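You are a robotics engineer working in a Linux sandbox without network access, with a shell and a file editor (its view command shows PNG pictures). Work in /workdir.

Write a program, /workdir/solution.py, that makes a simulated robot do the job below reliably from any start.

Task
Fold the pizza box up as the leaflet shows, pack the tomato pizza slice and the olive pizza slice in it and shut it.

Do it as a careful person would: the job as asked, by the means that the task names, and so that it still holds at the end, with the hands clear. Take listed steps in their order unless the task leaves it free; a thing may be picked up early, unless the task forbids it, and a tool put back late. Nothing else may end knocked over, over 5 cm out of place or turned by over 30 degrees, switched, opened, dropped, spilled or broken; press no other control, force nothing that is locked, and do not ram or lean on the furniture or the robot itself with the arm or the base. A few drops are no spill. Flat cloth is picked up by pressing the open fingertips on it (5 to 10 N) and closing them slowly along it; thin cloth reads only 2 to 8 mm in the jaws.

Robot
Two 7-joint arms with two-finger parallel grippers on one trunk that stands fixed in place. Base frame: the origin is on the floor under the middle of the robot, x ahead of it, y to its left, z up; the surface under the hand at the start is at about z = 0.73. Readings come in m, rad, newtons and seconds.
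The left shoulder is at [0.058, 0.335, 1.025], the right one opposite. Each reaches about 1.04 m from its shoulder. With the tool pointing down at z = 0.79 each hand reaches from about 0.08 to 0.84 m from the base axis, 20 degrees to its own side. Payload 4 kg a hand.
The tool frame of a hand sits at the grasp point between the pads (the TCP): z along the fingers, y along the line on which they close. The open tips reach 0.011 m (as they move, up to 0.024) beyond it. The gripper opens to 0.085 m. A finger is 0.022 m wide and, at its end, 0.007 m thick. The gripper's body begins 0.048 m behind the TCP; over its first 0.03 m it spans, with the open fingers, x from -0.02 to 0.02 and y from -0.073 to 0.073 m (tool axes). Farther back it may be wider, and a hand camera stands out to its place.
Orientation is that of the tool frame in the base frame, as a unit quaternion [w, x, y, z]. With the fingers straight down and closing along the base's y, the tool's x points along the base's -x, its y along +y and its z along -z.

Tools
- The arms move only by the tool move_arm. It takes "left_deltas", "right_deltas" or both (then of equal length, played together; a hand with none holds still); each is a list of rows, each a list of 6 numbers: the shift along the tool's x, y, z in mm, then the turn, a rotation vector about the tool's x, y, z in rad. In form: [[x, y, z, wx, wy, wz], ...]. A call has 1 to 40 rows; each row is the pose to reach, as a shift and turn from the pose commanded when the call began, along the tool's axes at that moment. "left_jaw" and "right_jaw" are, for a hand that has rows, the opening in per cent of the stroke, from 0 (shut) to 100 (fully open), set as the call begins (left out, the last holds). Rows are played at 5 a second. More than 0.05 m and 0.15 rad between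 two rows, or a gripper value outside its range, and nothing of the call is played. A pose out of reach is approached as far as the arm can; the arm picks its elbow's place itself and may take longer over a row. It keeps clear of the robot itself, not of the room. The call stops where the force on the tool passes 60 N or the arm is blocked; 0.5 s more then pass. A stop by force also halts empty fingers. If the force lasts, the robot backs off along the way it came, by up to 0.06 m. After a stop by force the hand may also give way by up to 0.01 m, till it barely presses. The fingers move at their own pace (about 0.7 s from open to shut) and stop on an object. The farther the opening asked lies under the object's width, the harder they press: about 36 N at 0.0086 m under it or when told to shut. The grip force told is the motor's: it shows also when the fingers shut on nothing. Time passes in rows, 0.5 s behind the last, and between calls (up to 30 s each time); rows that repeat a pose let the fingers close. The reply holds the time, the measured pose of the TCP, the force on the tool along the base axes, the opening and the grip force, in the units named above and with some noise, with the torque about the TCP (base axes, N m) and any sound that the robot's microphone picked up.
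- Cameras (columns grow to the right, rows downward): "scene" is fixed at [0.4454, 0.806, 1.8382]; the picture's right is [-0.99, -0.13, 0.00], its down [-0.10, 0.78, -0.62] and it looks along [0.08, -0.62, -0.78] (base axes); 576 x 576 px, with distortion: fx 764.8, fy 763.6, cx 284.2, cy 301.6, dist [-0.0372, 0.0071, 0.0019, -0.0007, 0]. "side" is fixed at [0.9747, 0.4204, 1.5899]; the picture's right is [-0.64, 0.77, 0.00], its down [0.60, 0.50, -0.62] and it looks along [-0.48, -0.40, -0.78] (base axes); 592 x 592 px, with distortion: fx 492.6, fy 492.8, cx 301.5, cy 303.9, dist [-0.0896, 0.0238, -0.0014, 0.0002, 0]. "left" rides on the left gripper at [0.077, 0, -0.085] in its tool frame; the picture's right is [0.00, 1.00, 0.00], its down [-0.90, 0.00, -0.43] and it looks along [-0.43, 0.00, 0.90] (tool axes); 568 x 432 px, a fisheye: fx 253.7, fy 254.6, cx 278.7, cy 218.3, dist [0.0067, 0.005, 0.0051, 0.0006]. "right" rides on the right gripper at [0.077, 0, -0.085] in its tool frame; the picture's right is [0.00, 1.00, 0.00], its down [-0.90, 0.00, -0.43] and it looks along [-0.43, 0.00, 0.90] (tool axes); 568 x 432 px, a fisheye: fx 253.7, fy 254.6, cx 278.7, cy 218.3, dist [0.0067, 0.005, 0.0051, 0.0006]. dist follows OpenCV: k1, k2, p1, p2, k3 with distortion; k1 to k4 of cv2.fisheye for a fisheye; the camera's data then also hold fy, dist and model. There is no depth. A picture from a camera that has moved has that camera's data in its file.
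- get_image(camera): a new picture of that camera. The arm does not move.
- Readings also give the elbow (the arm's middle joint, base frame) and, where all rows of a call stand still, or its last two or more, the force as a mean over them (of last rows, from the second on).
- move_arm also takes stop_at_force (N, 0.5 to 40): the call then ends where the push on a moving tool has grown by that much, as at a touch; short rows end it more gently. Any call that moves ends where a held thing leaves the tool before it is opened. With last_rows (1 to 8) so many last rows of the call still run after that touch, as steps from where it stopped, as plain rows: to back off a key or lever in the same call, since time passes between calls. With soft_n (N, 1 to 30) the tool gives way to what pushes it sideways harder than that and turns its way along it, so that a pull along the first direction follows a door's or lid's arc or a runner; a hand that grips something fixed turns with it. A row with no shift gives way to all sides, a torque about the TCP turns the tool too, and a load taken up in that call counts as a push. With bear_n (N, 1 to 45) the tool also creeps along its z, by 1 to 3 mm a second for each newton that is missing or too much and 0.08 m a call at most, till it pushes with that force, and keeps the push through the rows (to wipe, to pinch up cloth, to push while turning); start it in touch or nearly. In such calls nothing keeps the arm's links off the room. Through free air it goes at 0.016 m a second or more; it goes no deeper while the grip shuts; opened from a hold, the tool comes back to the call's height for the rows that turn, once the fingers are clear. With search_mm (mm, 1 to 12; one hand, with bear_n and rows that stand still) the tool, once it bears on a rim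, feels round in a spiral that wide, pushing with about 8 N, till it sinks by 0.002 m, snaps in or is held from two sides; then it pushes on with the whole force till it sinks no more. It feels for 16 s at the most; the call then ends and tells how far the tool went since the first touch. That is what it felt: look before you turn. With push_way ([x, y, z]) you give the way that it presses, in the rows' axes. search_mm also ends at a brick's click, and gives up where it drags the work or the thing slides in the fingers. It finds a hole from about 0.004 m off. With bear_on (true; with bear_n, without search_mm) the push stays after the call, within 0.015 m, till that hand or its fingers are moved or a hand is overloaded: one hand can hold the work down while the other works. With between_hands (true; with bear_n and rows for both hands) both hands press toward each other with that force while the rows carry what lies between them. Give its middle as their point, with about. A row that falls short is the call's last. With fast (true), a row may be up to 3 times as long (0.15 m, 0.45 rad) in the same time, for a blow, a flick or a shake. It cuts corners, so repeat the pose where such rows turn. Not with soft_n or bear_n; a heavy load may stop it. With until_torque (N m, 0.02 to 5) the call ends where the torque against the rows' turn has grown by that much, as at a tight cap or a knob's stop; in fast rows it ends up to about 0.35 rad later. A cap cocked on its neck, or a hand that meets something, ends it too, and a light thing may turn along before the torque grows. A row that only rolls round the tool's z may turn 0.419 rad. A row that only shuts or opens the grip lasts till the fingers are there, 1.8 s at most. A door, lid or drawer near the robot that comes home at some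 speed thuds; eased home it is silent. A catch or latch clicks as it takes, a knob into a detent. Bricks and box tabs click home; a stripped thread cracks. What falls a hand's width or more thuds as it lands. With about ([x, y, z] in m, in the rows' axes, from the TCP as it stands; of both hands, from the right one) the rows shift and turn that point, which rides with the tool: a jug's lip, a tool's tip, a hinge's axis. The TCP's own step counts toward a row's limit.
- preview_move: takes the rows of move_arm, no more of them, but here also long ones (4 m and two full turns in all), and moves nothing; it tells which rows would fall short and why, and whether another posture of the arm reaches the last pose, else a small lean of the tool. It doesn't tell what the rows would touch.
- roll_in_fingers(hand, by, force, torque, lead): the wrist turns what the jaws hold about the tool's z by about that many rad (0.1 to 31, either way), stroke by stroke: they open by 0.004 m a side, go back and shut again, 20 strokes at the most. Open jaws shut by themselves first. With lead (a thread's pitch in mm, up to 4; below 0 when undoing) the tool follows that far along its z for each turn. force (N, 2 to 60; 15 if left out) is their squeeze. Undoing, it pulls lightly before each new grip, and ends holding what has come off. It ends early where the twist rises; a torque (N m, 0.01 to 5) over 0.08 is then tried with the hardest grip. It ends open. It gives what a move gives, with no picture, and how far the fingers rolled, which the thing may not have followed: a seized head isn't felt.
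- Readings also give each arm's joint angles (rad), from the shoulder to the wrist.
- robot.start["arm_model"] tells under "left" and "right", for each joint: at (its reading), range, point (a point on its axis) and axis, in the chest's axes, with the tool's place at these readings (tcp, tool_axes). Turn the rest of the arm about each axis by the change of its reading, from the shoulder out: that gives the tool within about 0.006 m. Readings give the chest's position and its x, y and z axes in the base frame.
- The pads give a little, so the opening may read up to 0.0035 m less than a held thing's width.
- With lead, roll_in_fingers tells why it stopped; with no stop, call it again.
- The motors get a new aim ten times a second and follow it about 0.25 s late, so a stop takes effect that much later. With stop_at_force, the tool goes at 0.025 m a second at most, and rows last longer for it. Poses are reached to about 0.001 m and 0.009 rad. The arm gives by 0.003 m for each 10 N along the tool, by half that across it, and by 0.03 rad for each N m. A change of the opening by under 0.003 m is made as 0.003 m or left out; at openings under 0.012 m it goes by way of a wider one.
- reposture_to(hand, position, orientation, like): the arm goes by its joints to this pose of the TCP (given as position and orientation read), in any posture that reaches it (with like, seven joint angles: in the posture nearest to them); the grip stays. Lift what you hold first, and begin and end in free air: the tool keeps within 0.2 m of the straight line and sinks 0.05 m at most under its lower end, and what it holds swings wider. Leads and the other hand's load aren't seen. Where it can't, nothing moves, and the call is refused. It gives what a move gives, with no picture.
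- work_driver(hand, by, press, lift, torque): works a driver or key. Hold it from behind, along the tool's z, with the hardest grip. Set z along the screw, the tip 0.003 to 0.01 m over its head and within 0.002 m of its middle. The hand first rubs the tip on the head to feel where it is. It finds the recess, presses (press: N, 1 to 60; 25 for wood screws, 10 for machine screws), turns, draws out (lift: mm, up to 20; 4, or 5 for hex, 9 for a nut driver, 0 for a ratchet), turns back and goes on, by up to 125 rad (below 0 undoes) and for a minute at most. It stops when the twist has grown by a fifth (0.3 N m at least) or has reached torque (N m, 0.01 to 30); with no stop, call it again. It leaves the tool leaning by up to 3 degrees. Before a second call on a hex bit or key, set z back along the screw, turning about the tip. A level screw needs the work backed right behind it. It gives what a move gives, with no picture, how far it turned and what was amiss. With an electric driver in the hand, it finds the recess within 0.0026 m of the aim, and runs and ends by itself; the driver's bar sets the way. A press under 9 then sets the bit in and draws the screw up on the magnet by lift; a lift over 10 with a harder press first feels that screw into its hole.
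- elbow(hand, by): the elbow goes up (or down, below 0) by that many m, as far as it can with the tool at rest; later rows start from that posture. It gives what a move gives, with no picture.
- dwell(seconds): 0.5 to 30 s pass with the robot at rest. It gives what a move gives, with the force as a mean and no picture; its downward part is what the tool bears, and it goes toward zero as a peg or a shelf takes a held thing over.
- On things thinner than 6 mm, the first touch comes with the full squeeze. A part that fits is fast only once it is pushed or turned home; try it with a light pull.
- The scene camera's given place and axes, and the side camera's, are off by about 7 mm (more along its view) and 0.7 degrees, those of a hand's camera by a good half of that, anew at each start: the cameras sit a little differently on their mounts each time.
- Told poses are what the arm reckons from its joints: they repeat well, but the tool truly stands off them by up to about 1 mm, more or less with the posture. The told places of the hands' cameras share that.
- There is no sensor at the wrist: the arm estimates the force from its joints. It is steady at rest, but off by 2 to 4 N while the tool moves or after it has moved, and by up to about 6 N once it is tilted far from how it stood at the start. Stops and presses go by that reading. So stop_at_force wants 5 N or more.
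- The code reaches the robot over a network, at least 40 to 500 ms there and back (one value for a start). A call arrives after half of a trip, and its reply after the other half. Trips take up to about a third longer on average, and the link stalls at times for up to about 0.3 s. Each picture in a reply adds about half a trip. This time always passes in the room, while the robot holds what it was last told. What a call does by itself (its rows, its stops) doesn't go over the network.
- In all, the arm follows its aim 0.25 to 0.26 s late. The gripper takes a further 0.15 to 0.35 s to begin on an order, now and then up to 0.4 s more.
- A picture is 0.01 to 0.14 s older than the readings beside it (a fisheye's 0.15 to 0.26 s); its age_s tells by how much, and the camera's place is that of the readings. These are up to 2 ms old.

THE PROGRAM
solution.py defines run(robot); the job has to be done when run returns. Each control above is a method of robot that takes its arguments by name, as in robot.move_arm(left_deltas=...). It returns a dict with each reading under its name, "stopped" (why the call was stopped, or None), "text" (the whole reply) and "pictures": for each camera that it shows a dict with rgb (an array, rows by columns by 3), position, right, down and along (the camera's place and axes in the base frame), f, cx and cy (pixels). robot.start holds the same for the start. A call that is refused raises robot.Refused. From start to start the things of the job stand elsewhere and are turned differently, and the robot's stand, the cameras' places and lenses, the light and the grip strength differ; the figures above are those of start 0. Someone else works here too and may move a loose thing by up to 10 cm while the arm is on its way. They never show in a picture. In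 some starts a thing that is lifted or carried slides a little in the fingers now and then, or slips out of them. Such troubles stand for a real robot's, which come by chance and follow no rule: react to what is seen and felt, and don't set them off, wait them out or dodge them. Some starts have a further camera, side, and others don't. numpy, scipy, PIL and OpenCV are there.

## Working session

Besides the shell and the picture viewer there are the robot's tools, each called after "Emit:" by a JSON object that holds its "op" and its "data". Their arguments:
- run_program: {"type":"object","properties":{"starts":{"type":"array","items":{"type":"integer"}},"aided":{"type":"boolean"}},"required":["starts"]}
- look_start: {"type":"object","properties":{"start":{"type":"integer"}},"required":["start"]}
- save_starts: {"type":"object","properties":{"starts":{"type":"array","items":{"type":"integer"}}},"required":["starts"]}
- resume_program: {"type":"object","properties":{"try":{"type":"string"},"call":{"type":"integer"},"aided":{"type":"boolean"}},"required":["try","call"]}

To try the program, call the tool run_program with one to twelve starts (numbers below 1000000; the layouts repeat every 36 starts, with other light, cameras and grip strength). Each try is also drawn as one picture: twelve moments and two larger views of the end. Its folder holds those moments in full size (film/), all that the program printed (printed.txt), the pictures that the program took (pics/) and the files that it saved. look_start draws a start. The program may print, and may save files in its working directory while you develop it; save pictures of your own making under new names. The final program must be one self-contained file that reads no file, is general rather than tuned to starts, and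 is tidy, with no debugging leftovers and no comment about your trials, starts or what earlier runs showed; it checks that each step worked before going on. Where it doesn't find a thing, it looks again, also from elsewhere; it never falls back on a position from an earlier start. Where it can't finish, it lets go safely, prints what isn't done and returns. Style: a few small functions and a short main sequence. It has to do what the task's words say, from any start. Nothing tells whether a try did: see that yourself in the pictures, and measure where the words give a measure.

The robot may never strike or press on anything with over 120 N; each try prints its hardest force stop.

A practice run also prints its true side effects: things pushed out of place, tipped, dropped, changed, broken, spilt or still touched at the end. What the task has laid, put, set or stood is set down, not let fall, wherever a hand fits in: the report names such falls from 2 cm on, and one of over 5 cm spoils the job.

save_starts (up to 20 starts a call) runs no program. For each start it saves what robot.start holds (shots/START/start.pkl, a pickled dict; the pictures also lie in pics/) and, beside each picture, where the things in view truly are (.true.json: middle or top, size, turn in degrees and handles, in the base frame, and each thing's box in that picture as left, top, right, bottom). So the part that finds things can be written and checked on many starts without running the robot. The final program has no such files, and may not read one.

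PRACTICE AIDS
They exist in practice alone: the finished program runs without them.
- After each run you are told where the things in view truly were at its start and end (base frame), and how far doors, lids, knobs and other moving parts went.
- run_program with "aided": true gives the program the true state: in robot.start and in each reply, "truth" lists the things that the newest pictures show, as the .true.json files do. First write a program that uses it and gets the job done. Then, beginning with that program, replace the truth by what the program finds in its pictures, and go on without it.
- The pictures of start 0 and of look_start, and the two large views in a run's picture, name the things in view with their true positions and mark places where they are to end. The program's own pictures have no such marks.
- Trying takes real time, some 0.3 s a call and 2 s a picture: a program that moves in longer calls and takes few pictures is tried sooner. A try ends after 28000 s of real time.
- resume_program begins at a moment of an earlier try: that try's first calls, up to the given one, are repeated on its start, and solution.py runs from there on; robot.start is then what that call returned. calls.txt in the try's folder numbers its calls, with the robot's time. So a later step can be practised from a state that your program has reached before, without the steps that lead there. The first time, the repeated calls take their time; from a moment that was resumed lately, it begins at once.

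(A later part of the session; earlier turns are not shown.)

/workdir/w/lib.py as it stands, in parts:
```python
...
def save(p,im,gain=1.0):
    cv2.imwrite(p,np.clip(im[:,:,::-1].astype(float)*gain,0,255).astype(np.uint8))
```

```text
truly, at the start (base frame, m): pizza box middle [0.387, -0.286, 0.731], turned 178.0 degrees; tomato pizza slice middle [0.384, 0.073, 0.75], turned 152.0 degrees; pizza box inside top [0.387, -0.287, 0.732], turned 178.0 degrees; olive pizza slice middle [0.421, 0.15, 0.75], turned 157.0 degrees; pizza box left back ear middle [0.499, -0.411, 0.731], turned to 0.0 degrees (shut 90.0, open 0.0); serving board middle [0.403, 0.111, 0.736], turned 64.0 degrees; pizza box left side middle [0.504, -0.291, 0.731], turned to 0.0 degrees (shut 90.0, open 0.0); pizza box back wall middle [0.382, -0.407, 0.731], turned to -0.0 degrees (shut 90.0, open 0.0); pizza box left lid wing middle [0.486, -0.532, 0.731], turned to 0.0 degrees (shut 90.0, open 0.0); pizza box lid middle [0.377, -0.524, 0.731], turned to 0.0 degrees (shut 90.0, open 0.0); pizza box left front ear middle [0.509, -0.17, 0.731], turned to -0.0 degrees (shut 90.0, open 0.0); pizza box inner wall middle [0.394, -0.109, 0.731], turned to -0.0 degrees (shut 90.0, open 0.0); pizza box right back ear middle [0.266, -0.401, 0.731], turned to 0.0 degrees (shut 90.0, open 0.0); pizza box leaflet middle [0.732, -0.178, 0.863], turned -94.0 degrees; pizza box front wall middle [0.392, -0.166, 0.731], turned to -0.0 degrees (shut 90.0, open 0.0); pizza box wall top middle [0.393, -0.137, 0.731], turned to -0.0 degrees (shut 90.0, open 0.0)
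truly, at the end (base frame, m): pizza box middle [0.342, -0.137, 0.731], turned 180.0 degrees; tomato pizza slice middle [0.343, -0.188, 0.74], turned 180.0 degrees; pizza box inside top [0.342, -0.138, 0.732], turned 180.0 degrees; olive pizza slice middle [0.344, -0.114, 0.74], turned 179.0 degrees; pizza box wall top middle [0.342, -0.044, 0.783], turned to 93.8 degrees (shut 90.0, open 0.0); pizza box lid middle [0.342, -0.142, 0.781], turned to 93.3 degrees (shut 90.0, open 0.0); pizza box lid flap middle [0.342, -0.05, 0.757], turned to 86.6 degrees (shut 90.0, open 0.0); pizza box front wall middle [0.342, -0.042, 0.757], turned to 89.5 degrees (shut 90.0, open 0.0); pizza box inner wall middle [0.342, -0.047, 0.757], turned to 85.4 degrees (shut 90.0, open 0.0); pizza box right front ear middle [0.28, -0.044, 0.757], turned to 89.6 degrees (shut 90.0, open 0.0); pizza box left front ear middle [0.404, -0.044, 0.757], turned to 89.6 degrees (shut 90.0, open 0.0); pizza box back wall middle [0.342, -0.232, 0.757], turned to 87.8 degrees (shut 90.0, open 0.0); pizza box right lid wing middle [0.255, -0.138, 0.76], turned to 93.3 degrees (shut 90.0, open 0.0); pizza box right back ear middle [0.278, -0.229, 0.757], turned to 89.7 degrees (shut 90.0, open 0.0); pizza box right side middle [0.251, -0.136, 0.757], turned to 89.7 degrees (shut 90.0, open 0.0); pizza box left back ear middle [0.405, -0.229, 0.757], turned to 89.6 degrees (shut 90.0, open 0.0)
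truly, parts that move: pizza box left back ear turns from 90 (shut) to 0 (open) degrees: 0 at the start, -27.7 to 157.5 on the way, 89.6 at the end; pizza box left side turns from 90 (shut) to 0 (open) degrees: 0 at the start, 0 to 149.8 on the way, 89.7 at the end; pizza box back wall turns from 90 (shut) to 0 (open) degrees: -0 at the start, -1.8 to 90.5 on the way, 87.8 at the end; pizza box left lid wing turns from 90 (shut) to 0 (open) degrees: 0 at the start, 0 to 158.6 on the way, 94.7 at the end; pizza box lid turns from 90 (shut) to 0 (open) degrees: 0 at the start, -1.1 to 93.3 on the way, 93.3 at the end; pizza box left front ear turns from 90 (shut) to 0 (open) degrees: -0 at the start, -27.7 to 155.6 on the way, 89.6 at the end; pizza box inner wall turns from 90 (shut) to 0 (open) degrees: -0 at the start, -0 to 106.3 on the way, 85.4 at the end; pizza box right back ear turns from 90 (shut) to 0 (open) degrees: 0 at the start, -25.6 to 157.1 on the way, 89.7 at the end

start 387: the program ran to its end; ended at 809 s after 382 calls; force stops 0; side effects: none; picture: runs/077_start387/film.png
truly, at the start (base frame, m): pizza box middle [0.493, -0.16, 0.731], turned 39.0 degrees; tomato pizza slice middle [0.411, 0.23, 0.75], turned 179.0 degrees; pizza box inside top [0.493, -0.159, 0.732], turned 39.0 degrees; olive pizza slice middle [0.41, 0.316, 0.75], turned -176.0 degrees; pizza box back wall middle [0.418, -0.066, 0.731], turned to -0.0 degrees (shut 90.0, open 0.0); serving board middle [0.411, 0.273, 0.736], turned 91.0 degrees; pizza box left side middle [0.402, -0.233, 0.731], turned to 0.0 degrees (shut 90.0, open 0.0); pizza box left back ear middle [0.327, -0.139, 0.731], turned to 0.0 degrees (shut 90.0, open 0.0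); pizza box right side middle [0.585, -0.087, 0.731], turned to -0.0 degrees (shut 90.0, open 0.0); pizza box right back ear middle [0.51, 0.006, 0.731], turned to 0.0 degrees (shut 90.0, open 0.0); pizza box front wall middle [0.569, -0.255, 0.731], turned to -0.0 degrees (shut 90.0, open 0.0); pizza box right lid wing middle [0.427, 0.096, 0.731], turned to 0.0 degrees (shut 90.0, open 0.0); pizza box lid middle [0.345, 0.025, 0.731], turned to -0.0 degrees (shut 90.0, open 0.0); pizza box left front ear middle [0.478, -0.328, 0.731], turned to -0.0 degrees (shut 90.0, open 0.0); pizza box wall top middle [0.587, -0.277, 0.731], turned to -0.0 degrees (shut 90.0, open 0.0); pizza box left lid wing middle [0.258, -0.039, 0.731], turned to 0.0 degrees (shut 90.0, open 0.0)
truly, at the end (base frame, m): pizza box middle [0.392, -0.009, 0.731], turned 180.0 degrees; tomato pizza slice middle [0.394, -0.062, 0.74], turned 179.0 degrees; pizza box inside top [0.392, -0.01, 0.732], turned 180.0 degrees; olive pizza slice middle [0.394, 0.009, 0.74], turned 179.0 degrees; pizza box wall top middle [0.393, 0.084, 0.783], turned to 94.0 degrees (shut 90.0, open 0.0); pizza box lid middle [0.392, -0.014, 0.782], turned to 92.5 degrees (shut 90.0, open 0.0); pizza box lid flap middle [0.393, 0.077, 0.759], turned to 87.4 degrees (shut 90.0, open 0.0); pizza box front wall middle [0.393, 0.086, 0.757], turned to 89.5 degrees (shut 90.0, open 0.0); pizza box inner wall middle [0.393, 0.081, 0.757], turned to 85.1 degrees (shut 90.0, open 0.0); pizza box right front ear middle [0.331, 0.084, 0.757], turned to 89.6 degrees (shut 90.0, open 0.0); pizza box left front ear middle [0.455, 0.083, 0.757], turned to 89.6 degrees (shut 90.0, open 0.0); pizza box right lid wing middle [0.306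, -0.01, 0.761], turned to 93.7 degrees (shut 90.0, open 0.0); pizza box back wall middle [0.392, -0.105, 0.757], turned to 88.0 degrees (shut 90.0, open 0.0); pizza box right back ear middle [0.329, -0.099, 0.757], turned to 93.4 degrees (shut 90.0, open 0.0); pizza box right side middle [0.301, -0.008, 0.757], turned to 89.9 degrees (shut 90.0, open 0.0); pizza box left back ear middle [0.455, -0.1, 0.757], turned to 93.3 degrees (shut 90.0, open 0.0)
truly, parts that move: pizza box back wall turns from 90 (shut) to 0 (open) degrees: -0 at the start, -3.1 to 90.5 on the way, 88 at the end; pizza box left side turns from 90 (shut) to 0 (open) degrees: 0 at the start, 0 to 149.3 on the way, 89.7 at the end; pizza box left back ear turns from 90 (shut) to 0 (open) degrees: 0 at the start, -27.7 to 158.7 on the way, 93.3 at the end; pizza box right side turns from 90 (shut) to 0 (open) degrees: -0 at the start, -0 to 149.4 on the way, 89.9 at the end; pizza box right back ear turns from 90 (shut) to 0 (open) degrees: 0 at the start, -27.7 to 158.6 on the way, 93.4 at the end; pizza box front wall turns from 90 (shut) to 0 (open) degrees: -0 at the start, -0.1 to 90.6 on the way, 89.5 at the end; pizza box right lid wing turns from 90 (shut) to 0 (open) degrees: 0 at the start, 0 to 157.5 on the way, 93.7 at the end; pizza box lid turns from 90 (shut) to 0 (open) degrees: -0 at the start, -2 to 92.5 on the way, 92.5 at the end

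start 382: the program ran to its end; ended at 692 s after 348 calls; force stops 0; side effects: none; picture: runs/077_start382/film.png
truly, at the start (base frame, m): pizza box middle [0.333, -0.035, 0.731], turned 179.0 degrees; tomato pizza slice middle [0.335, 0.295, 0.751], turned 18.0 degrees; pizza box inside top [0.333, -0.036, 0.732], turned 179.0 degrees; olive pizza slice middle [0.364, 0.214, 0.752], turned 23.0 degrees; bottle pump middle [0.501, 0.57, 0.796], turned 0.0 degrees; palm brush middle [0.58, 0.575, 0.774], turned 90.0 degrees; pizza box left side middle [0.45, -0.038, 0.731], turned to -0.0 degrees (shut 90.0, open 0.0); pizza box leaflet middle [0.681, -0.051, 0.863], turned -78.0 degrees; pizza box left back ear middle [0.447, -0.158, 0.731], turned to 0.0 degrees (shut 90.0, open 0.0); small wooden board middle [0.585, 0.645, 0.771], turned -90.0 degrees; pizza box left front ear middle [0.452, 0.084, 0.731], turned to -0.0 degrees (shut 90.0, open 0.0); soap tidy middle [0.68, 0.645, 0.758], turned -90.0 degrees; pizza box back wall middle [0.33, -0.156, 0.731], turned to 0.0 degrees (shut 90.0, open 0.0); pizza box front wall middle [0.336, 0.086, 0.731], turned to 0.0 degrees (shut 90.0, open 0.0); pizza box wall top middle [0.336, 0.114, 0.731], turned to -0.1 degrees (shut 90.0, open 0.0); pizza box inner wall middle [0.337, 0.142, 0.731], turned to -0.1 degrees (shut 90.0, open 0.0)
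truly, at the end (base frame, m): pizza box middle [0.31, -0.009, 0.731], turned 179.0 degrees; tomato pizza slice middle [0.31, -0.062, 0.74], turned 0.0 degrees; pizza box inside top [0.31, -0.01, 0.732], turned 179.0 degrees; olive pizza slice middle [0.312, 0.013, 0.74], turned 0.0 degrees; pizza box wall top middle [0.311, 0.084, 0.783], turned to 94.6 degrees (shut 90.0, open 0.0); pizza box lid middle [0.31, -0.014, 0.783], turned to 92.4 degrees (shut 90.0, open 0.0); pizza box lid flap middle [0.311, 0.077, 0.761], turned to 87.5 degrees (shut 90.0, open 0.0); pizza box front wall middle [0.311, 0.086, 0.757], turned to 89.5 degrees (shut 90.0, open 0.0); pizza box inner wall middle [0.311, 0.081, 0.757], turned to 84.6 degrees (shut 90.0, open 0.0); pizza box right front ear middle [0.249, 0.084, 0.756], turned to 89.7 degrees (shut 90.0, open 0.0); pizza box left front ear middle [0.373, 0.083, 0.757], turned to 89.6 degrees (shut 90.0, open 0.0); pizza box right lid wing middle [0.224, -0.01, 0.762], turned to 93.9 degrees (shut 90.0, open 0.0); pizza box back wall middle [0.309, -0.105, 0.757], turned to 87.7 degrees (shut 90.0, open 0.0); pizza box right side middle [0.219, -0.008, 0.757], turned to 90.5 degrees (shut 90.0, open 0.0); pizza box right back ear middle [0.246, -0.101, 0.756], turned to 89.5 degrees (shut 90.0, open 0.0); pizza box left back ear middle [0.372, -0.102, 0.757], turned to 89.5 degrees (shut 90.0, open 0.0)
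truly, parts that move: pizza box left side turns from 90 (shut) to 0 (open) degrees: -0 at the start, -0 to 149.9 on the way, 89.8 at the end; pizza box left back ear turns from 90 (shut) to 0 (open) degrees: 0 at the start, -27.7 to 156.4 on the way, 89.5 at the end; pizza box left front ear turns from 90 (shut) to 0 (open) degrees: -0 at the start, -27.7 to 161.9 on the way, 89.6 at the end; pizza box back wall turns from 90 (shut) to 0 (open) degrees: 0 at the start, -3.1 to 90.5 on the way, 87.7 at the end; pizza box front wall turns from 90 (shut) to 0 (open) degrees: 0 at the start, -0.1 to 90.4 on the way, 89.5 at the end; pizza box wall top turns from 90 (shut) to 0 (open) degrees: -0.1 at the start, -0.1 to 100.7 on the way, 94.6 at the end; pizza box inner wall turns from 90 (shut) to 0 (open) degrees: -0.1 at the start, -0.1 to 106.7 on the way, 84.6 at the end; pizza box left lid wing turns from 90 (shut) to 0 (open) degrees: -0 at the start, -0 to 157.5 on the way, 93.9 at the end

start 363: the program ran to its end; ended at 719 s after 363 calls; force stops 0; side effects: none; picture: runs/077_start363/film.png
truly, at the start (base frame, m): pizza box middle [0.426, 0.0, 0.731], turned -153.0 degrees; tomato pizza slice middle [0.435, 0.372, 0.75], turned 14.0 degrees; pizza box inside top [0.427, -0.002, 0.732], turned -153.0 degrees; olive pizza slice middle [0.458, 0.289, 0.75], turned 19.0 degrees; serving board middle [0.446, 0.33, 0.736], turned -74.0 degrees; pizza box right side middle [0.322, -0.054, 0.731], turned to 0.0 degrees (shut 90.0, open 0.0); bottle pump middle [0.551, 0.62, 0.796], turned 0.0 degrees; pizza box front wall middle [0.371, 0.107, 0.731], turned to -0.0 degrees (shut 90.0, open 0.0); pizza box right front ear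 middle [0.267, 0.053, 0.731], turned to -0.0 degrees (shut 90.0, open 0.0); pizza box back wall middle [0.482, -0.108, 0.731], turned to -0.0 degrees (shut 90.0, open 0.0); pizza box right back ear middle [0.378, -0.161, 0.731], turned to 0.0 degrees (shut 90.0, open 0.0); pizza box wall top middle [0.358, 0.132, 0.731], turned to -0.0 degrees (shut 90.0, open 0.0); pizza box left side middle [0.53, 0.053, 0.731], turned to 0.0 degrees (shut 90.0, open 0.0); pizza box inner wall middle [0.345, 0.157, 0.731], turned to -0.0 degrees (shut 90.0, open 0.0); pizza box left front ear middle [0.474, 0.161, 0.731], turned to -0.0 degrees (shut 90.0, open 0.0); pizza box left back ear middle [0.585, -0.053, 0.731], turned to 0.0 degrees (shut 90.0, open 0.0)
truly, at the end (base frame, m): pizza box middle [0.341, -0.004, 0.731], turned 180.0 degrees; tomato pizza slice middle [0.344, -0.059, 0.74], turned -1.0 degrees; pizza box inside top [0.341, -0.005, 0.732], turned 180.0 degrees; olive pizza slice middle [0.342, 0.024, 0.74], turned 2.0 degrees; pizza box wall top middle [0.341, 0.088, 0.783], turned to 93.3 degrees (shut 90.0, open 0.0); pizza box lid middle [0.341, -0.01, 0.785], turned to 91.2 degrees (shut 90.0, open 0.0); pizza box lid flap middle [0.341, 0.082, 0.764], turned to 88.5 degrees (shut 90.0, open 0.0); pizza box front wall middle [0.341, 0.091, 0.757], turned to 89.5 degrees (shut 90.0, open 0.0); pizza box inner wall middle [0.341, 0.085, 0.757], turned to 85.9 degrees (shut 90.0, open 0.0); pizza box right front ear middle [0.28, 0.088, 0.757], turned to 89.6 degrees (shut 90.0, open 0.0); pizza box left front ear middle [0.403, 0.088, 0.757], turned to 89.6 degrees (shut 90.0, open 0.0); pizza box right lid wing middle [0.255, -0.005, 0.764], turned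 to 92.5 degrees (shut 90.0, open 0.0); pizza box back wall middle [0.341, -0.1, 0.757], turned to 87.8 degrees (shut 90.0, open 0.0); pizza box right side middle [0.25, -0.004, 0.757], turned to 89.9 degrees (shut 90.0, open 0.0); pizza box left lid wing middle [0.427, -0.006, 0.764], turned to 94.0 degrees (shut 90.0, open 0.0); pizza box left back ear middle [0.404, -0.096, 0.757], turned to 91.5 degrees (shut 90.0, open 0.0)
truly, parts that move: pizza box right side turns from 90 (shut) to 0 (open) degrees: 0 at the start, 0 to 148.5 on the way, 89.9 at the end; pizza box front wall turns from 90 (shut) to 0 (open) degrees: -0 at the start, -0.1 to 90.6 on the way, 89.5 at the end; pizza box right front ear turns from 90 (shut) to 0 (open) degrees: -0 at the start, -26.4 to 168.7 on the way, 89.6 at the end; pizza box back wall turns from 90 (shut) to 0 (open) degrees: -0 at the start, -3.8 to 90.5 on the way, 87.8 at the end; pizza box right back ear turns from 90 (shut) to 0 (open) degrees: 0 at the start, -26.4 to 154.3 on the way, 90.5 at the end; pizza box wall top turns from 90 (shut) to 0 (open) degrees: -0 at the start, -0 to 103 on the way, 93.3 at the end; pizza box left side turns from 90 (shut) to 0 (open) degrees: 0 at the start, 0 to 150 on the way, 90 at the end; pizza box inner wall turns from 90 (shut) to 0 (open) degrees: -0 at the start, -0 to 104.5 on the way, 85.9 at the end
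laying out the blank: the right hand cannot reach
the flap: the edge does not come up
```

```bash
cd /workdir; for d in runs/077_*; do echo "== $d $(tail -1 $d/calls.txt)"; cut -c1-200 $d/printed.txt; done
```

```text
== runs/077_start363 363 718.6 s get_image
laying out the blank: the right hand cannot reach
the flap: the edge does not come up
== runs/077_start365 350 751.6 s get_image
== runs/077_start366 384 899.2 s get_image
== runs/077_start372 372 813.8 s get_image
== runs/077_start378 374 800.4 s get_image
== runs/077_start379 376 737.0 s get_image
== runs/077_start381 344 701.7 s get_image
== runs/077_start382 348 692.4 s get_image
== runs/077_start384 350 817.6 s get_image
== runs/077_start387 382 808.9 s get_image
== runs/077_start388 372 865.6 s get_image
== runs/077_start394 352 808.0 s get_image
```

```bash
cd /workdir; ls runs/077_start363/film | tr '\n' ' '; echo; for d in runs/077_*; do echo "$(basename $d) $(ls $d/pics | grep png | sed -E 's/^[0-9]+_(.).*/\1/' | tr -d '\n')"; done; python3 - <<'EOF'
import glob
from PIL import Image, ImageDraw
ds=sorted(glob.glob('/workdir/runs/077_*')); M=Image.new('RGB',(4*320,3*290))
for i,d in enumerate(ds):
    f=sorted(p for p in glob.glob(d+'/pics/*left*.png'))[-1]
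    im=Image.open(f).convert('RGB').crop((170,20,470,292)).resize((320,290)); ImageDraw.Draw(im).text((4,4),d[-3:],fill='yellow')
    M.paste(im,(i%4*320,i//4*290))
M.save('/workdir/w/ends077.png')
EOF
```

```text
00_0s.png 01_31s.png 02_53s.png 03_95s.png 04_131s.png 05_178s.png 06_222s.png 07_280s.png 08_348s.png 09_490s.png 10_608s.png 11_719s.png 
077_start363 lrsslrlrlrlrllrrlrllrllrllrrlrllrllrrlrrlrrlrlrllrrlrrlrrlrrlrlllrlllrllrrlr
077_start365 lrsslrlrlrlrllrrlrllrllrrlrrlrllrllrrlrrlrrlrlrllrrlrrlrrlrlllrlllrllrrlr
077_start366 lrsslrlrlrlrlrllrrlrllrllrrlrrlrllrllrllrrlrrlrrlrlrllrrlrrlrrlrlllrlllrllrrlr
077_start372 lrsslrlrlrlrllrrlrllrllrrlrrlrllrllrllrrlrrlrrlrlrllrrlrrlrrlrlllrlllrllrrlr
077_start378 lrsslrlrlrlrllrrlrllrllrrlrrlrllrllrllrrlrrlrrlrlrllrrlrrlrrlrlllrlllrllrrlr
077_start379 lrsslrlrlrlrlrlrllrrlrllrllrrlrrlrllrllrrlrrlrrlrlrllrrlrrlrrlrlllrlllrlllrllrrlr
077_start381 lrsslrlrlrlrllrrlrllrllrrlrrlrllrllrrlrrlrrlrlrllrrlrrlrrlrlllrlllrllrrlr
077_start382 lrsslrlrlrlrlrllrrlrllrllrllrrlrllrllrrlrrlrrlrlrllrrlrrlrrlrlllrlllrllrrlr
077_start384 lrsslrlrlrlrllrrlrllrllrrlrrlrllrllrrlrrlrrlrlrllrrlrrlrrlrlllrlllrllrrlr
077_start387 lrsslrlrlrlrlrlrlrlrlrllrrlrllrllrllrrlrllrllrrlrrlrrlrlrllrrlrrlrrlrlllrlllrllrrlr
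077_start388 lrsslrlrlrlrllrrlrllrllrrlrrlrllrllrllrrlrrlrrlrlrllrrlrrlrrlrlllrlllrllrrlr
077_start394 lrsslrlrlrlrllrrlrllrllrrlrrlrllrllrrlrrlrrlrlrllrrlrrlrrlrlllrlllrllrrlr
```

View /workdir/w/ends077.png

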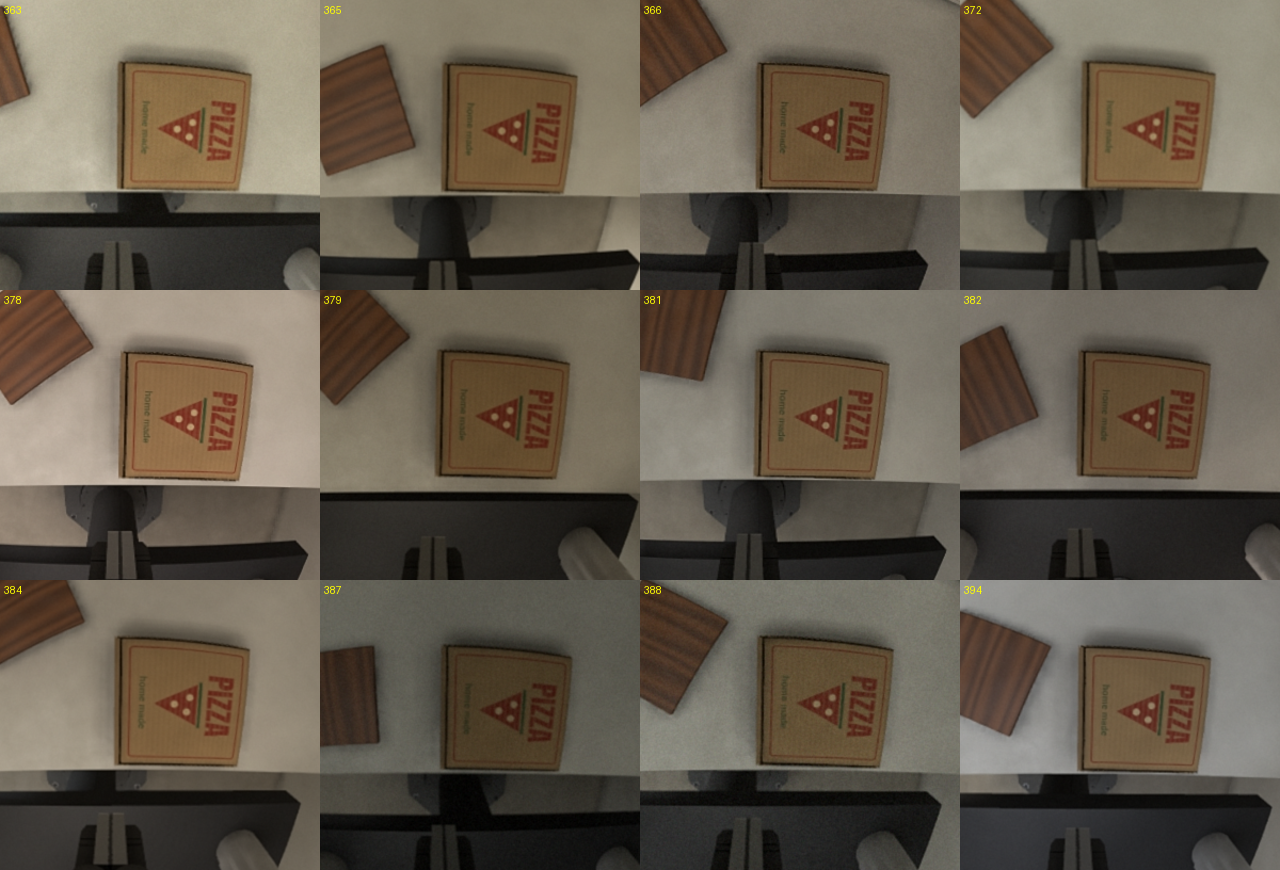

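```bash
cd /workdir; for d in runs/0{5[5-9],6,7}*; do [ -f $d/log.txt ] || continue; a=$(awk '/^#STEP/{on=($0~/the front wall/)} on&&/see lr/' $d/log.txt | sed -E 's/.*fwall [-0-9]+\/([-0-9]+).*/\1/' | tr '\n' ' '); r=$(awk '/^#STEP/{on=($0~/the front wall/)} on&&/rise.go.*fwall/' $d/log.txt | sed -E 's/.*fwall=([-0-9]+) wtop=([-0-9]+).*/\1,\2/' | cut -c1-8| tr '\n' ' '); y=$(awk '/^#STEP/{on=($0~/the front wall/)} on&&/see lr/' $d/log.txt | head -1 | sed -E 's/.*see lr \[ *([0-9]+)[.0-9]* +(-?[0-9]+).*/\1,\2/'); [ -n "$a" ] && echo -n "${d:5:3}_${d:14}@$y: $r> $a| "; done; echo; ls runs/077_start379/pics | grep png | tail -19 | tr '\n' ' '; python3 - <<'EOF'
import glob
from PIL import Image, ImageDraw
fs=sorted(glob.glob('/workdir/runs/077_start379/pics/*.png'))[-18:-5]
fs=[fs[i] for i in (3,4,5,6,7,8,9,12)]
M=Image.new('RGB',(4*320,2*243))
for i,f in enumerate(fs):
    im=Image.open(f).convert('RGB').resize((320,243)); ImageDraw.Draw(im).text((4,4),f.split('/')[-1],fill='yellow'); M.paste(im,(i%4*320,i//4*243))
M.save('/workdir/w/p379.png')
EOF
```

```text
055_39@405,-59: 25,28 > 51 | 055_40@360,-105: 24,28 > 51 | 055_55@357,-254: 25,28 > 49 | 055_63@455,-76: 24,27 > 50 | 055_64@408,-311: 24,30 > 50 | 055_89@509,-63: 25,26 > 50 | 057_55@357,-256: 23,32 > 50 | 058_108@513,-125: 25,30 > 50 | 058_114@503,-297: 24,29 > 50 | 058_122@413,-238: 23,31 > 52 | 058_130@361,-121: 25,27 > 50 | 058_132@405,-303: 23,30 > 51 | 058_135@464,-82: 24,30 > 46 | 058_138@459,-169: 23,30 > 50 | 058_142@409,-271: 24,29 > 49 | 059_114@504,-297: 24,27 > 50 | 059_120@514,-253: 33,22 > 0 47 | 059_126@513,-246: 33,24 > 0 51 | 059_129@509,-238: 25,29 > 49 | 059_138@458,-170: 24,31 > 51 | 059_140@411,-137: 25,28 > 51 | 071_145@458,-115: 23,29 > 51 | 071_146@459,-195: 21,32 > 51 | 071_149@517,-216: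 24,30 > 45 | 071_151@356,-170: 24,26 > 51 | 071_152@461,-191: 22,32 > 51 | 071_153@406,-189: 24,29 > 45 | 071_154@404,-156: 24,28 > 45 | 071_155@509,-127: 26,28 > 50 | 074_157@410,-117: 25,28 > 51 | 074_159@450,-143: 25,28 > 51 | 074_160@402,-119: 23,32 > 50 | 074_164@411,-178: 26,27 > 48 | 074_167@413,-171: 22,23 > 51 | 074_169@359,-232: 24,25 7,19  150 t32 > 7 48 | 074_170@407,-173: 23,29 > 50 | 074_173@457,-62: 26,28 > 47 | 074_175@353,-127: 26,21 > 51 | 074_177@463,-171: 23,31 > 47 | 074_179@409,-184: 26,27 > 50 | 075_157@400,-113: 24,29 > 51 | 075_159@444,-122: 24,30 > 48 | 075_177@451,-163: 25,28 > 51 | 076_164@427,-212: 24,25 > 49 | 076_173@532,-28: 26,28 > 0 -180 see lr [446.4 -57.9 181.2] err [ 0.2  0.2 -0.2] 381  51 | 
322_right.png 325_left.png 328_left.png 331_left.png 342_right.png 348_left.png 351_left.png 354_left.png 364_right.png 370_left.png 373_left.png 376_left.png 387_right.png 393_left.png 396_left.png 397_right.png 400_right.png 422_left.png 423_right.png 
```

View /workdir/w/p379.png

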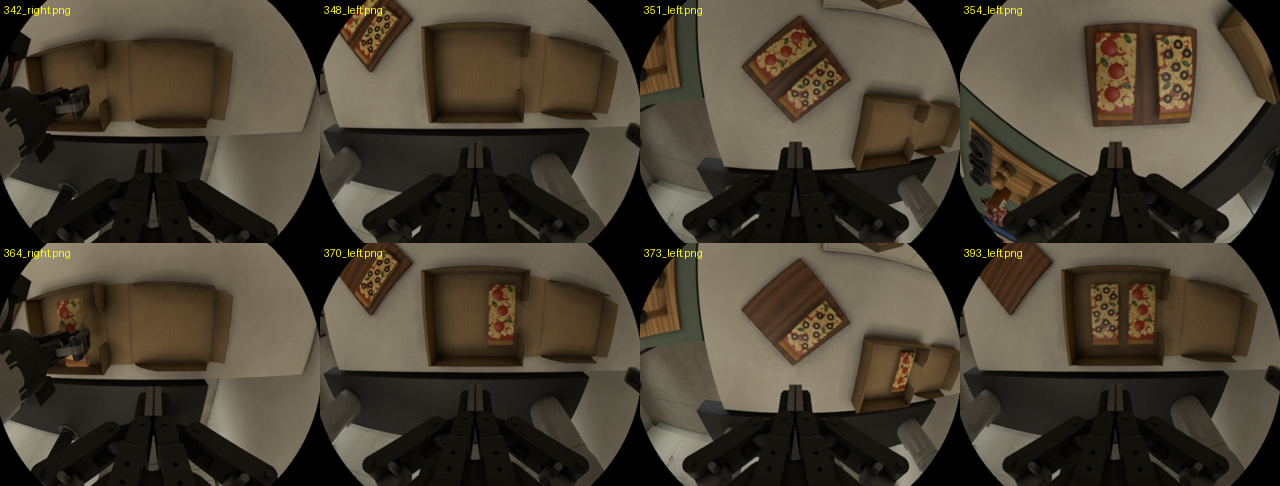

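```bash
cd /workdir; for s in 059_start120 059_start126; do awk '/^#STEP/{on=($0~/the front wall/)} on' runs/$s/log.txt | grep -E 'seat|rise|front.go|see lr' | sed -E "s/\['stops so far[^']*'\]//; s/ w0\/[0-9.]+//g" | cut -c1-120; echo; done
```

```text
 126 t303 seat.go l F[1, -1, 1] j7=0.9  
 127 t304 seat.go l F[-1, 12, 8] j7=0.9  
 128 t307 rise.go l F[1, 10, 0] j7=0.9 wtop=10 iwall=10 
 129 t308 seat.go l F[2, 0, -1] j7=0.9 wtop=0 iwall=0 
 130 t310 seat.go l F[-1, 11, 8] j7=0.9  
 131 t311 seat.go l F[-2, 13, 9] j7=0.9  
 132 t315 rise.go l F[0, -1, -1] j7=0.9 wtop=6 
 133 t320 raise_front.go l F[0, 0, 0] j7=0.7  
 135 t333 raise_front.go l F[0, 0, -1] j7=0.9  
-139 see lr [ 514.2 -253.6  177.9] err [-0.  -0.2  0.1] 397 fwall -1/0 wtop 58/6 
 151 t366 seat.go l F[1, 0, -1] j7=0.9  
 152 t368 seat.go l F[-1, 12, 7] j7=0.9  
 153 t369 seat.go l F[-1, 14, 7] j7=0.9  
 154 t372 rise.go l F[0, 9, 3] j7=0.9 wtop=20 iwall=13 
 155 t373 seat.go l F[0, 0, 1] j7=0.9 wtop=9 iwall=5 
 156 t375 seat.go l F[-2, 13, 7] j7=0.9  
 157 t376 seat.go l F[-2, 14, 7] j7=0.9  
 158 t380 rise.go l F[1, 1, 0] j7=0.9 fwall=33 wtop=22 iwall=13 
 159 t384 raise_front.go l F[0, -1, 8] j7=0.7 fwall=89 wtop=92 iwall=16 nfear=98 
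 161 t398 raise_front.go l F[0, 0, -2] j7=0.9 fwall=47 wtop=54 iwall=6 
-165 see lr [ 515.1 -254.3  178. ] err [-0.1 -0.3 -0. ] 492 fwall 46/47 

 115 t286 seat.go l F[2, 0, 0] j7=0.8  
 116 t288 seat.go l F[-2, 14, 6] j7=0.8  
 117 t291 rise.go l F[0, 12, 1] j7=0.8 wtop=10 iwall=11 
 118 t292 seat.go l F[1, 0, 1] j7=0.8 wtop=0 iwall=0 
 119 t294 seat.go l F[-2, 13, 6] j7=0.8  
 120 t298 rise.go l F[0, 2, -1] j7=0.8 wtop=7 
 121 t302 raise_front.go l F[0, 0, 2] j7=0.7  
 123 t316 raise_front.go l F[1, 0, -1] j7=0.8  
-127 see lr [ 513.2 -246.4  175.4] err [ 0.6 -0.8  0. ] 412 fwall -2/0 wtop 58/7 
 139 t349 seat.go l F[1, 2, 0] j7=0.8  
 140 t351 seat.go l F[0, 13, 8] j7=0.8  
 141 t354 rise.go l F[2, 9, 1] j7=0.8 wtop=19 iwall=8 box[514, -246, 731, 176, 0] 
 142 t355 seat.go l F[0, 2, 0] j7=0.8 wtop=10 iwall=1 
 143 t356 seat.go l F[-2, 13, 9] j7=0.8  
 144 t357 seat.go l F[-2, 15, 9] j7=0.8  
 145 t361 rise.go l F[0, 2, 0] j7=0.8 fwall=33 wtop=24 iwall=11 
 146 t366 raise_front.go l F[-2, 1, 13] j7=0.7 fwall=91 wtop=91 iwall=13 nside=92 ffear=96 
 148 t380 raise_front.go l F[0, -1, 1] j7=0.8 fwall=52 wtop=54 iwall=3 nside=89 nfear=98 ffear=93 
-152 see lr [ 514.5 -247.4  175.6] err [ 0.5 -0.9 -0.3] 483 fwall 51/51 
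```

Emit:
{"op": "run_program", "data": {"starts": [720,721,722,724,727,728,729,730,731,734,737,750]}}

```text
start 720: the program ran to its end; ended at 794 s after 344 calls; force stops 0; side effects: none; picture: runs/078_start720/film.png
truly, at the start (base frame, m): pizza box middle [0.588, -0.156, 0.731], turned 171.0 degrees; tomato pizza slice middle [0.506, 0.24, 0.75], turned 77.0 degrees; pizza box inside top [0.588, -0.157, 0.732], turned 171.0 degrees; olive pizza slice middle [0.59, 0.225, 0.75], turned 82.0 degrees; pizza box right side middle [0.473, -0.137, 0.731], turned to 0.0 degrees (shut 90.0, open 0.0); pizza box right back ear middle [0.454, -0.256, 0.731], turned to 0.0 degrees (shut 90.0, open 0.0); pizza box back wall middle [0.569, -0.275, 0.731], turned to -0.0 degrees (shut 90.0, open 0.0); serving board middle [0.548, 0.232, 0.736], turned -11.0 degrees; pizza box right front ear middle [0.493, -0.018, 0.731], turned to -0.0 degrees (shut 90.0, open 0.0); pizza box front wall middle [0.608, -0.037, 0.731], turned to -0.0 degrees (shut 90.0, open 0.0); pizza box right lid wing middle [0.443, -0.377, 0.731], turned to 0.0 degrees (shut 90.0, open 0.0); pizza box left side middle [0.704, -0.175, 0.731], turned to 0.0 degrees (shut 90.0, open 0.0); pizza box lid middle [0.55, -0.391, 0.731], turned to 0.0 degrees (shut 90.0, open 0.0); pizza box left back ear middle [0.684, -0.293, 0.731], turned to 0.0 degrees (shut 90.0, open 0.0); pizza box wall top middle [0.612, -0.009, 0.731], turned to -0.0 degrees (shut 90.0, open 0.0); pizza box inner wall middle [0.617, 0.019, 0.731], turned to -0.0 degrees (shut 90.0, open 0.0)
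truly, at the end (base frame, m): pizza box middle [0.444, -0.011, 0.731], turned 180.0 degrees; tomato pizza slice middle [0.445, -0.065, 0.74], turned 176.0 degrees; pizza box inside top [0.444, -0.012, 0.732], turned 180.0 degrees; olive pizza slice middle [0.444, 0.008, 0.74], turned 180.0 degrees; pizza box wall top middle [0.444, 0.082, 0.783], turned to 93.1 degrees (shut 90.0, open 0.0); pizza box lid middle [0.444, -0.016, 0.78], turned to 93.9 degrees (shut 90.0, open 0.0); pizza box front wall middle [0.444, 0.084, 0.757], turned to 89.5 degrees (shut 90.0, open 0.0); pizza box inner wall middle [0.444, 0.079, 0.757], turned to 86.1 degrees (shut 90.0, open 0.0); pizza box right front ear middle [0.382, 0.082, 0.757], turned to 89.6 degrees (shut 90.0, open 0.0); pizza box lid flap middle [0.444, 0.075, 0.756], turned to 86.0 degrees (shut 90.0, open 0.0); pizza box left front ear middle [0.506, 0.082, 0.757], turned to 89.6 degrees (shut 90.0, open 0.0); pizza box back wall middle [0.443, -0.106, 0.757], turned to 87.8 degrees (shut 90.0, open 0.0); pizza box right back ear middle [0.38, -0.103, 0.757], turned to 89.5 degrees (shut 90.0, open 0.0); pizza box right lid wing middle [0.357, -0.013, 0.759], turned to 92.6 degrees (shut 90.0, open 0.0); pizza box right side middle [0.352, -0.011, 0.757], turned to 89.7 degrees (shut 90.0, open 0.0); pizza box left back ear middle [0.507, -0.103, 0.757], turned to 89.5 degrees (shut 90.0, open 0.0)
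truly, parts that move: pizza box right side turns from 90 (shut) to 0 (open) degrees: 0 at the start, 0 to 149 on the way, 89.7 at the end; pizza box right back ear turns from 90 (shut) to 0 (open) degrees: 0 at the start, -27.7 to 157.3 on the way, 89.5 at the end; pizza box back wall turns from 90 (shut) to 0 (open) degrees: -0 at the start, -3.6 to 90.5 on the way, 87.8 at the end; pizza box right front ear turns from 90 (shut) to 0 (open) degrees: -0 at the start, -27.7 to 172 on the way, 89.6 at the end; pizza box front wall turns from 90 (shut) to 0 (open) degrees: -0 at the start, -0.1 to 90.6 on the way, 89.5 at the end; pizza box right lid wing turns from 90 (shut) to 0 (open) degrees: 0 at the start, 0 to 155.9 on the way, 92.6 at the end; pizza box left side turns from 90 (shut) to 0 (open) degrees: 0 at the start, 0 to 148.7 on the way, 89.7 at the end; pizza box lid turns from 90 (shut) to 0 (open) degrees: 0 at the start, -2.8 to 93.9 on the way, 93.9 at the end

start 721: the program ran to its end; ended at 714 s after 349 calls; force stops 0; side effects: none; picture: runs/078_start721/film.png
truly, at the start (base frame, m): pizza box middle [0.456, -0.075, 0.731], turned 167.0 degrees; tomato pizza slice middle [0.487, 0.243, 0.75], turned 113.0 degrees; pizza box inside top [0.456, -0.076, 0.732], turned 167.0 degrees; olive pizza slice middle [0.565, 0.279, 0.75], turned 118.0 degrees; pizza box left side middle [0.57, -0.1, 0.731], turned to 0.0 degrees (shut 90.0, open 0.0); pizza box left back ear middle [0.544, -0.217, 0.731], turned to 0.0 degrees (shut 90.0, open 0.0); pizza box back wall middle [0.43, -0.192, 0.731], turned to -0.0 degrees (shut 90.0, open 0.0); pizza box left front ear middle [0.597, 0.018, 0.731], turned to -0.0 degrees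 (shut 90.0, open 0.0); pizza box leaflet middle [0.783, -0.138, 0.863], turned -101.0 degrees; pizza box front wall middle [0.483, 0.043, 0.731], turned to -0.0 degrees (shut 90.0, open 0.0); pizza box left lid wing middle [0.509, -0.334, 0.731], turned to 0.0 degrees (shut 90.0, open 0.0); pizza box right side middle [0.342, -0.049, 0.731], turned to 0.0 degrees (shut 90.0, open 0.0); pizza box wall top middle [0.489, 0.071, 0.731], turned to -0.0 degrees (shut 90.0, open 0.0); pizza box lid middle [0.404, -0.307, 0.731], turned to 0.0 degrees (shut 90.0, open 0.0); pizza box right back ear middle [0.316, -0.166, 0.731], turned to 0.0 degrees (shut 90.0, open 0.0); serving board middle [0.526, 0.261, 0.736], turned 25.0 degrees
truly, at the end (base frame, m): pizza box middle [0.393, -0.008, 0.731], turned 179.0 degrees; tomato pizza slice middle [0.397, -0.061, 0.74], turned 178.0 degrees; pizza box inside top [0.393, -0.009, 0.732], turned 179.0 degrees; olive pizza slice middle [0.398, 0.015, 0.74], turned 177.0 degrees; pizza box wall top middle [0.395, 0.084, 0.783], turned to 93.4 degrees (shut 90.0, open 0.0); pizza box lid middle [0.393, -0.014, 0.782], turned to 92.9 degrees (shut 90.0, open 0.0); pizza box lid flap middle [0.395, 0.078, 0.759], turned to 87.0 degrees (shut 90.0, open 0.0); pizza box front wall middle [0.395, 0.087, 0.757], turned to 89.5 degrees (shut 90.0, open 0.0); pizza box inner wall middle [0.395, 0.081, 0.757], turned to 85.8 degrees (shut 90.0, open 0.0); pizza box right front ear middle [0.333, 0.085, 0.757], turned to 89.6 degrees (shut 90.0, open 0.0); pizza box left front ear middle [0.457, 0.083, 0.757], turned to 89.6 degrees (shut 90.0, open 0.0); pizza box right lid wing middle [0.307, -0.009, 0.761], turned to 92.3 degrees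 (shut 90.0, open 0.0); pizza box back wall middle [0.392, -0.104, 0.757], turned to 87.7 degrees (shut 90.0, open 0.0); pizza box right back ear middle [0.328, -0.1, 0.757], turned to 89.5 degrees (shut 90.0, open 0.0); pizza box right side middle [0.302, -0.007, 0.757], turned to 89.8 degrees (shut 90.0, open 0.0); pizza box left back ear middle [0.455, -0.102, 0.757], turned to 89.5 degrees (shut 90.0, open 0.0)
truly, parts that move: pizza box left side turns from 90 (shut) to 0 (open) degrees: 0 at the start, 0 to 149.1 on the way, 89.8 at the end; pizza box left back ear turns from 90 (shut) to 0 (open) degrees: 0 at the start, -27.7 to 157.8 on the way, 89.5 at the end; pizza box back wall turns from 90 (shut) to 0 (open) degrees: -0 at the start, -4.5 to 90.5 on the way, 87.7 at the end; pizza box left front ear turns from 90 (shut) to 0 (open) degrees: -0 at the start, -27.7 to 155.8 on the way, 89.6 at the end; pizza box front wall turns from 90 (shut) to 0 (open) degrees: -0 at the start, -0.1 to 90.6 on the way, 89.5 at the end; pizza box left lid wing turns from 90 (shut) to 0 (open) degrees: 0 at the start, 0 to 156.6 on the way, 93.3 at the end; pizza box right side turns from 90 (shut) to 0 (open) degrees: 0 at the start, 0 to 149.6 on the way, 89.8 at the end; pizza box wall top turns from 90 (shut) to 0 (open) degrees: -0 at the start, -0 to 98.5 on the way, 93.4 at the end

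start 722: the program ran to its end; ended at 751 s after 341 calls; force stops 0; side effects: none; picture: runs/078_start722/film.png
truly, at the start (base frame, m): pizza box middle [0.49, -0.229, 0.731], turned -175.0 degrees; tomato pizza slice middle [0.548, 0.195, 0.75], turned -70.0 degrees; pizza box inside top [0.49, -0.23, 0.732], turned -175.0 degrees; olive pizza slice middle [0.469, 0.163, 0.75], turned -65.0 degrees; serving board middle [0.508, 0.179, 0.736], turned -158.0 degrees; pizza box left side middle [0.607, -0.218, 0.731], turned to 0.0 degrees (shut 90.0, open 0.0); pizza box leaflet middle [0.739, -0.273, 0.863], turned -88.0 degrees; pizza box back wall middle [0.501, -0.349, 0.731], turned to -0.0 degrees (shut 90.0, open 0.0); pizza box front wall middle [0.479, -0.109, 0.731], turned to -0.0 degrees (shut 90.0, open 0.0); pizza box left back ear middle [0.617, -0.338, 0.731], turned to 0.0 degrees (shut 90.0, open 0.0); pizza box left front ear middle [0.595, -0.098, 0.731], turned to -0.0 degrees (shut 90.0, open 0.0); pizza box wall top middle [0.476, -0.081, 0.731], turned to -0.0 degrees (shut 90.0, open 0.0); pizza box right side middle [0.373, -0.24, 0.731], turned to 0.0 degrees (shut 90.0, open 0.0); pizza box inner wall middle [0.474, -0.053, 0.731], turned to -0.0 degrees (shut 90.0, open 0.0); bottle pump middle [0.601, 0.47, 0.796], turned 0.0 degrees; pizza box right back ear middle [0.385, -0.359, 0.731], turned to 0.0 degrees (shut 90.0, open 0.0)
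truly, at the end (base frame, m): pizza box middle [0.393, -0.059, 0.731], turned 180.0 degrees; tomato pizza slice middle [0.396, -0.11, 0.74], turned 2.0 degrees; pizza box inside top [0.393, -0.06, 0.732], turned 180.0 degrees; olive pizza slice middle [0.396, -0.034, 0.74], turned -3.0 degrees; pizza box wall top middle [0.394, 0.034, 0.783], turned to 94.0 degrees (shut 90.0, open 0.0); pizza box lid middle [0.393, -0.064, 0.783], turned to 92.4 degrees (shut 90.0, open 0.0); pizza box lid flap middle [0.394, 0.027, 0.76], turned to 87.4 degrees (shut 90.0, open 0.0); pizza box front wall middle [0.394, 0.036, 0.757], turned to 89.5 degrees (shut 90.0, open 0.0); pizza box inner wall middle [0.394, 0.031, 0.757], turned to 85.2 degrees (shut 90.0, open 0.0); pizza box right front ear middle [0.333, 0.034, 0.756], turned to 89.8 degrees (shut 90.0, open 0.0); pizza box left front ear middle [0.456, 0.033, 0.757], turned to 89.6 degrees (shut 90.0, open 0.0); pizza box right lid wing middle [0.307, -0.06, 0.762], turned to 92.1 degrees (shut 90.0, open 0.0); pizza box back wall middle [0.392, -0.155, 0.757], turned to 87.8 degrees (shut 90.0, open 0.0); pizza box right side middle [0.303, -0.058, 0.757], turned to 90.7 degrees (shut 90.0, open 0.0); pizza box right back ear middle [0.33, -0.15, 0.756], turned to 90.6 degrees (shut 90.0, open 0.0); pizza box left lid wing middle [0.479, -0.061, 0.762], turned to 94.5 degrees (shut 90.0, open 0.0)
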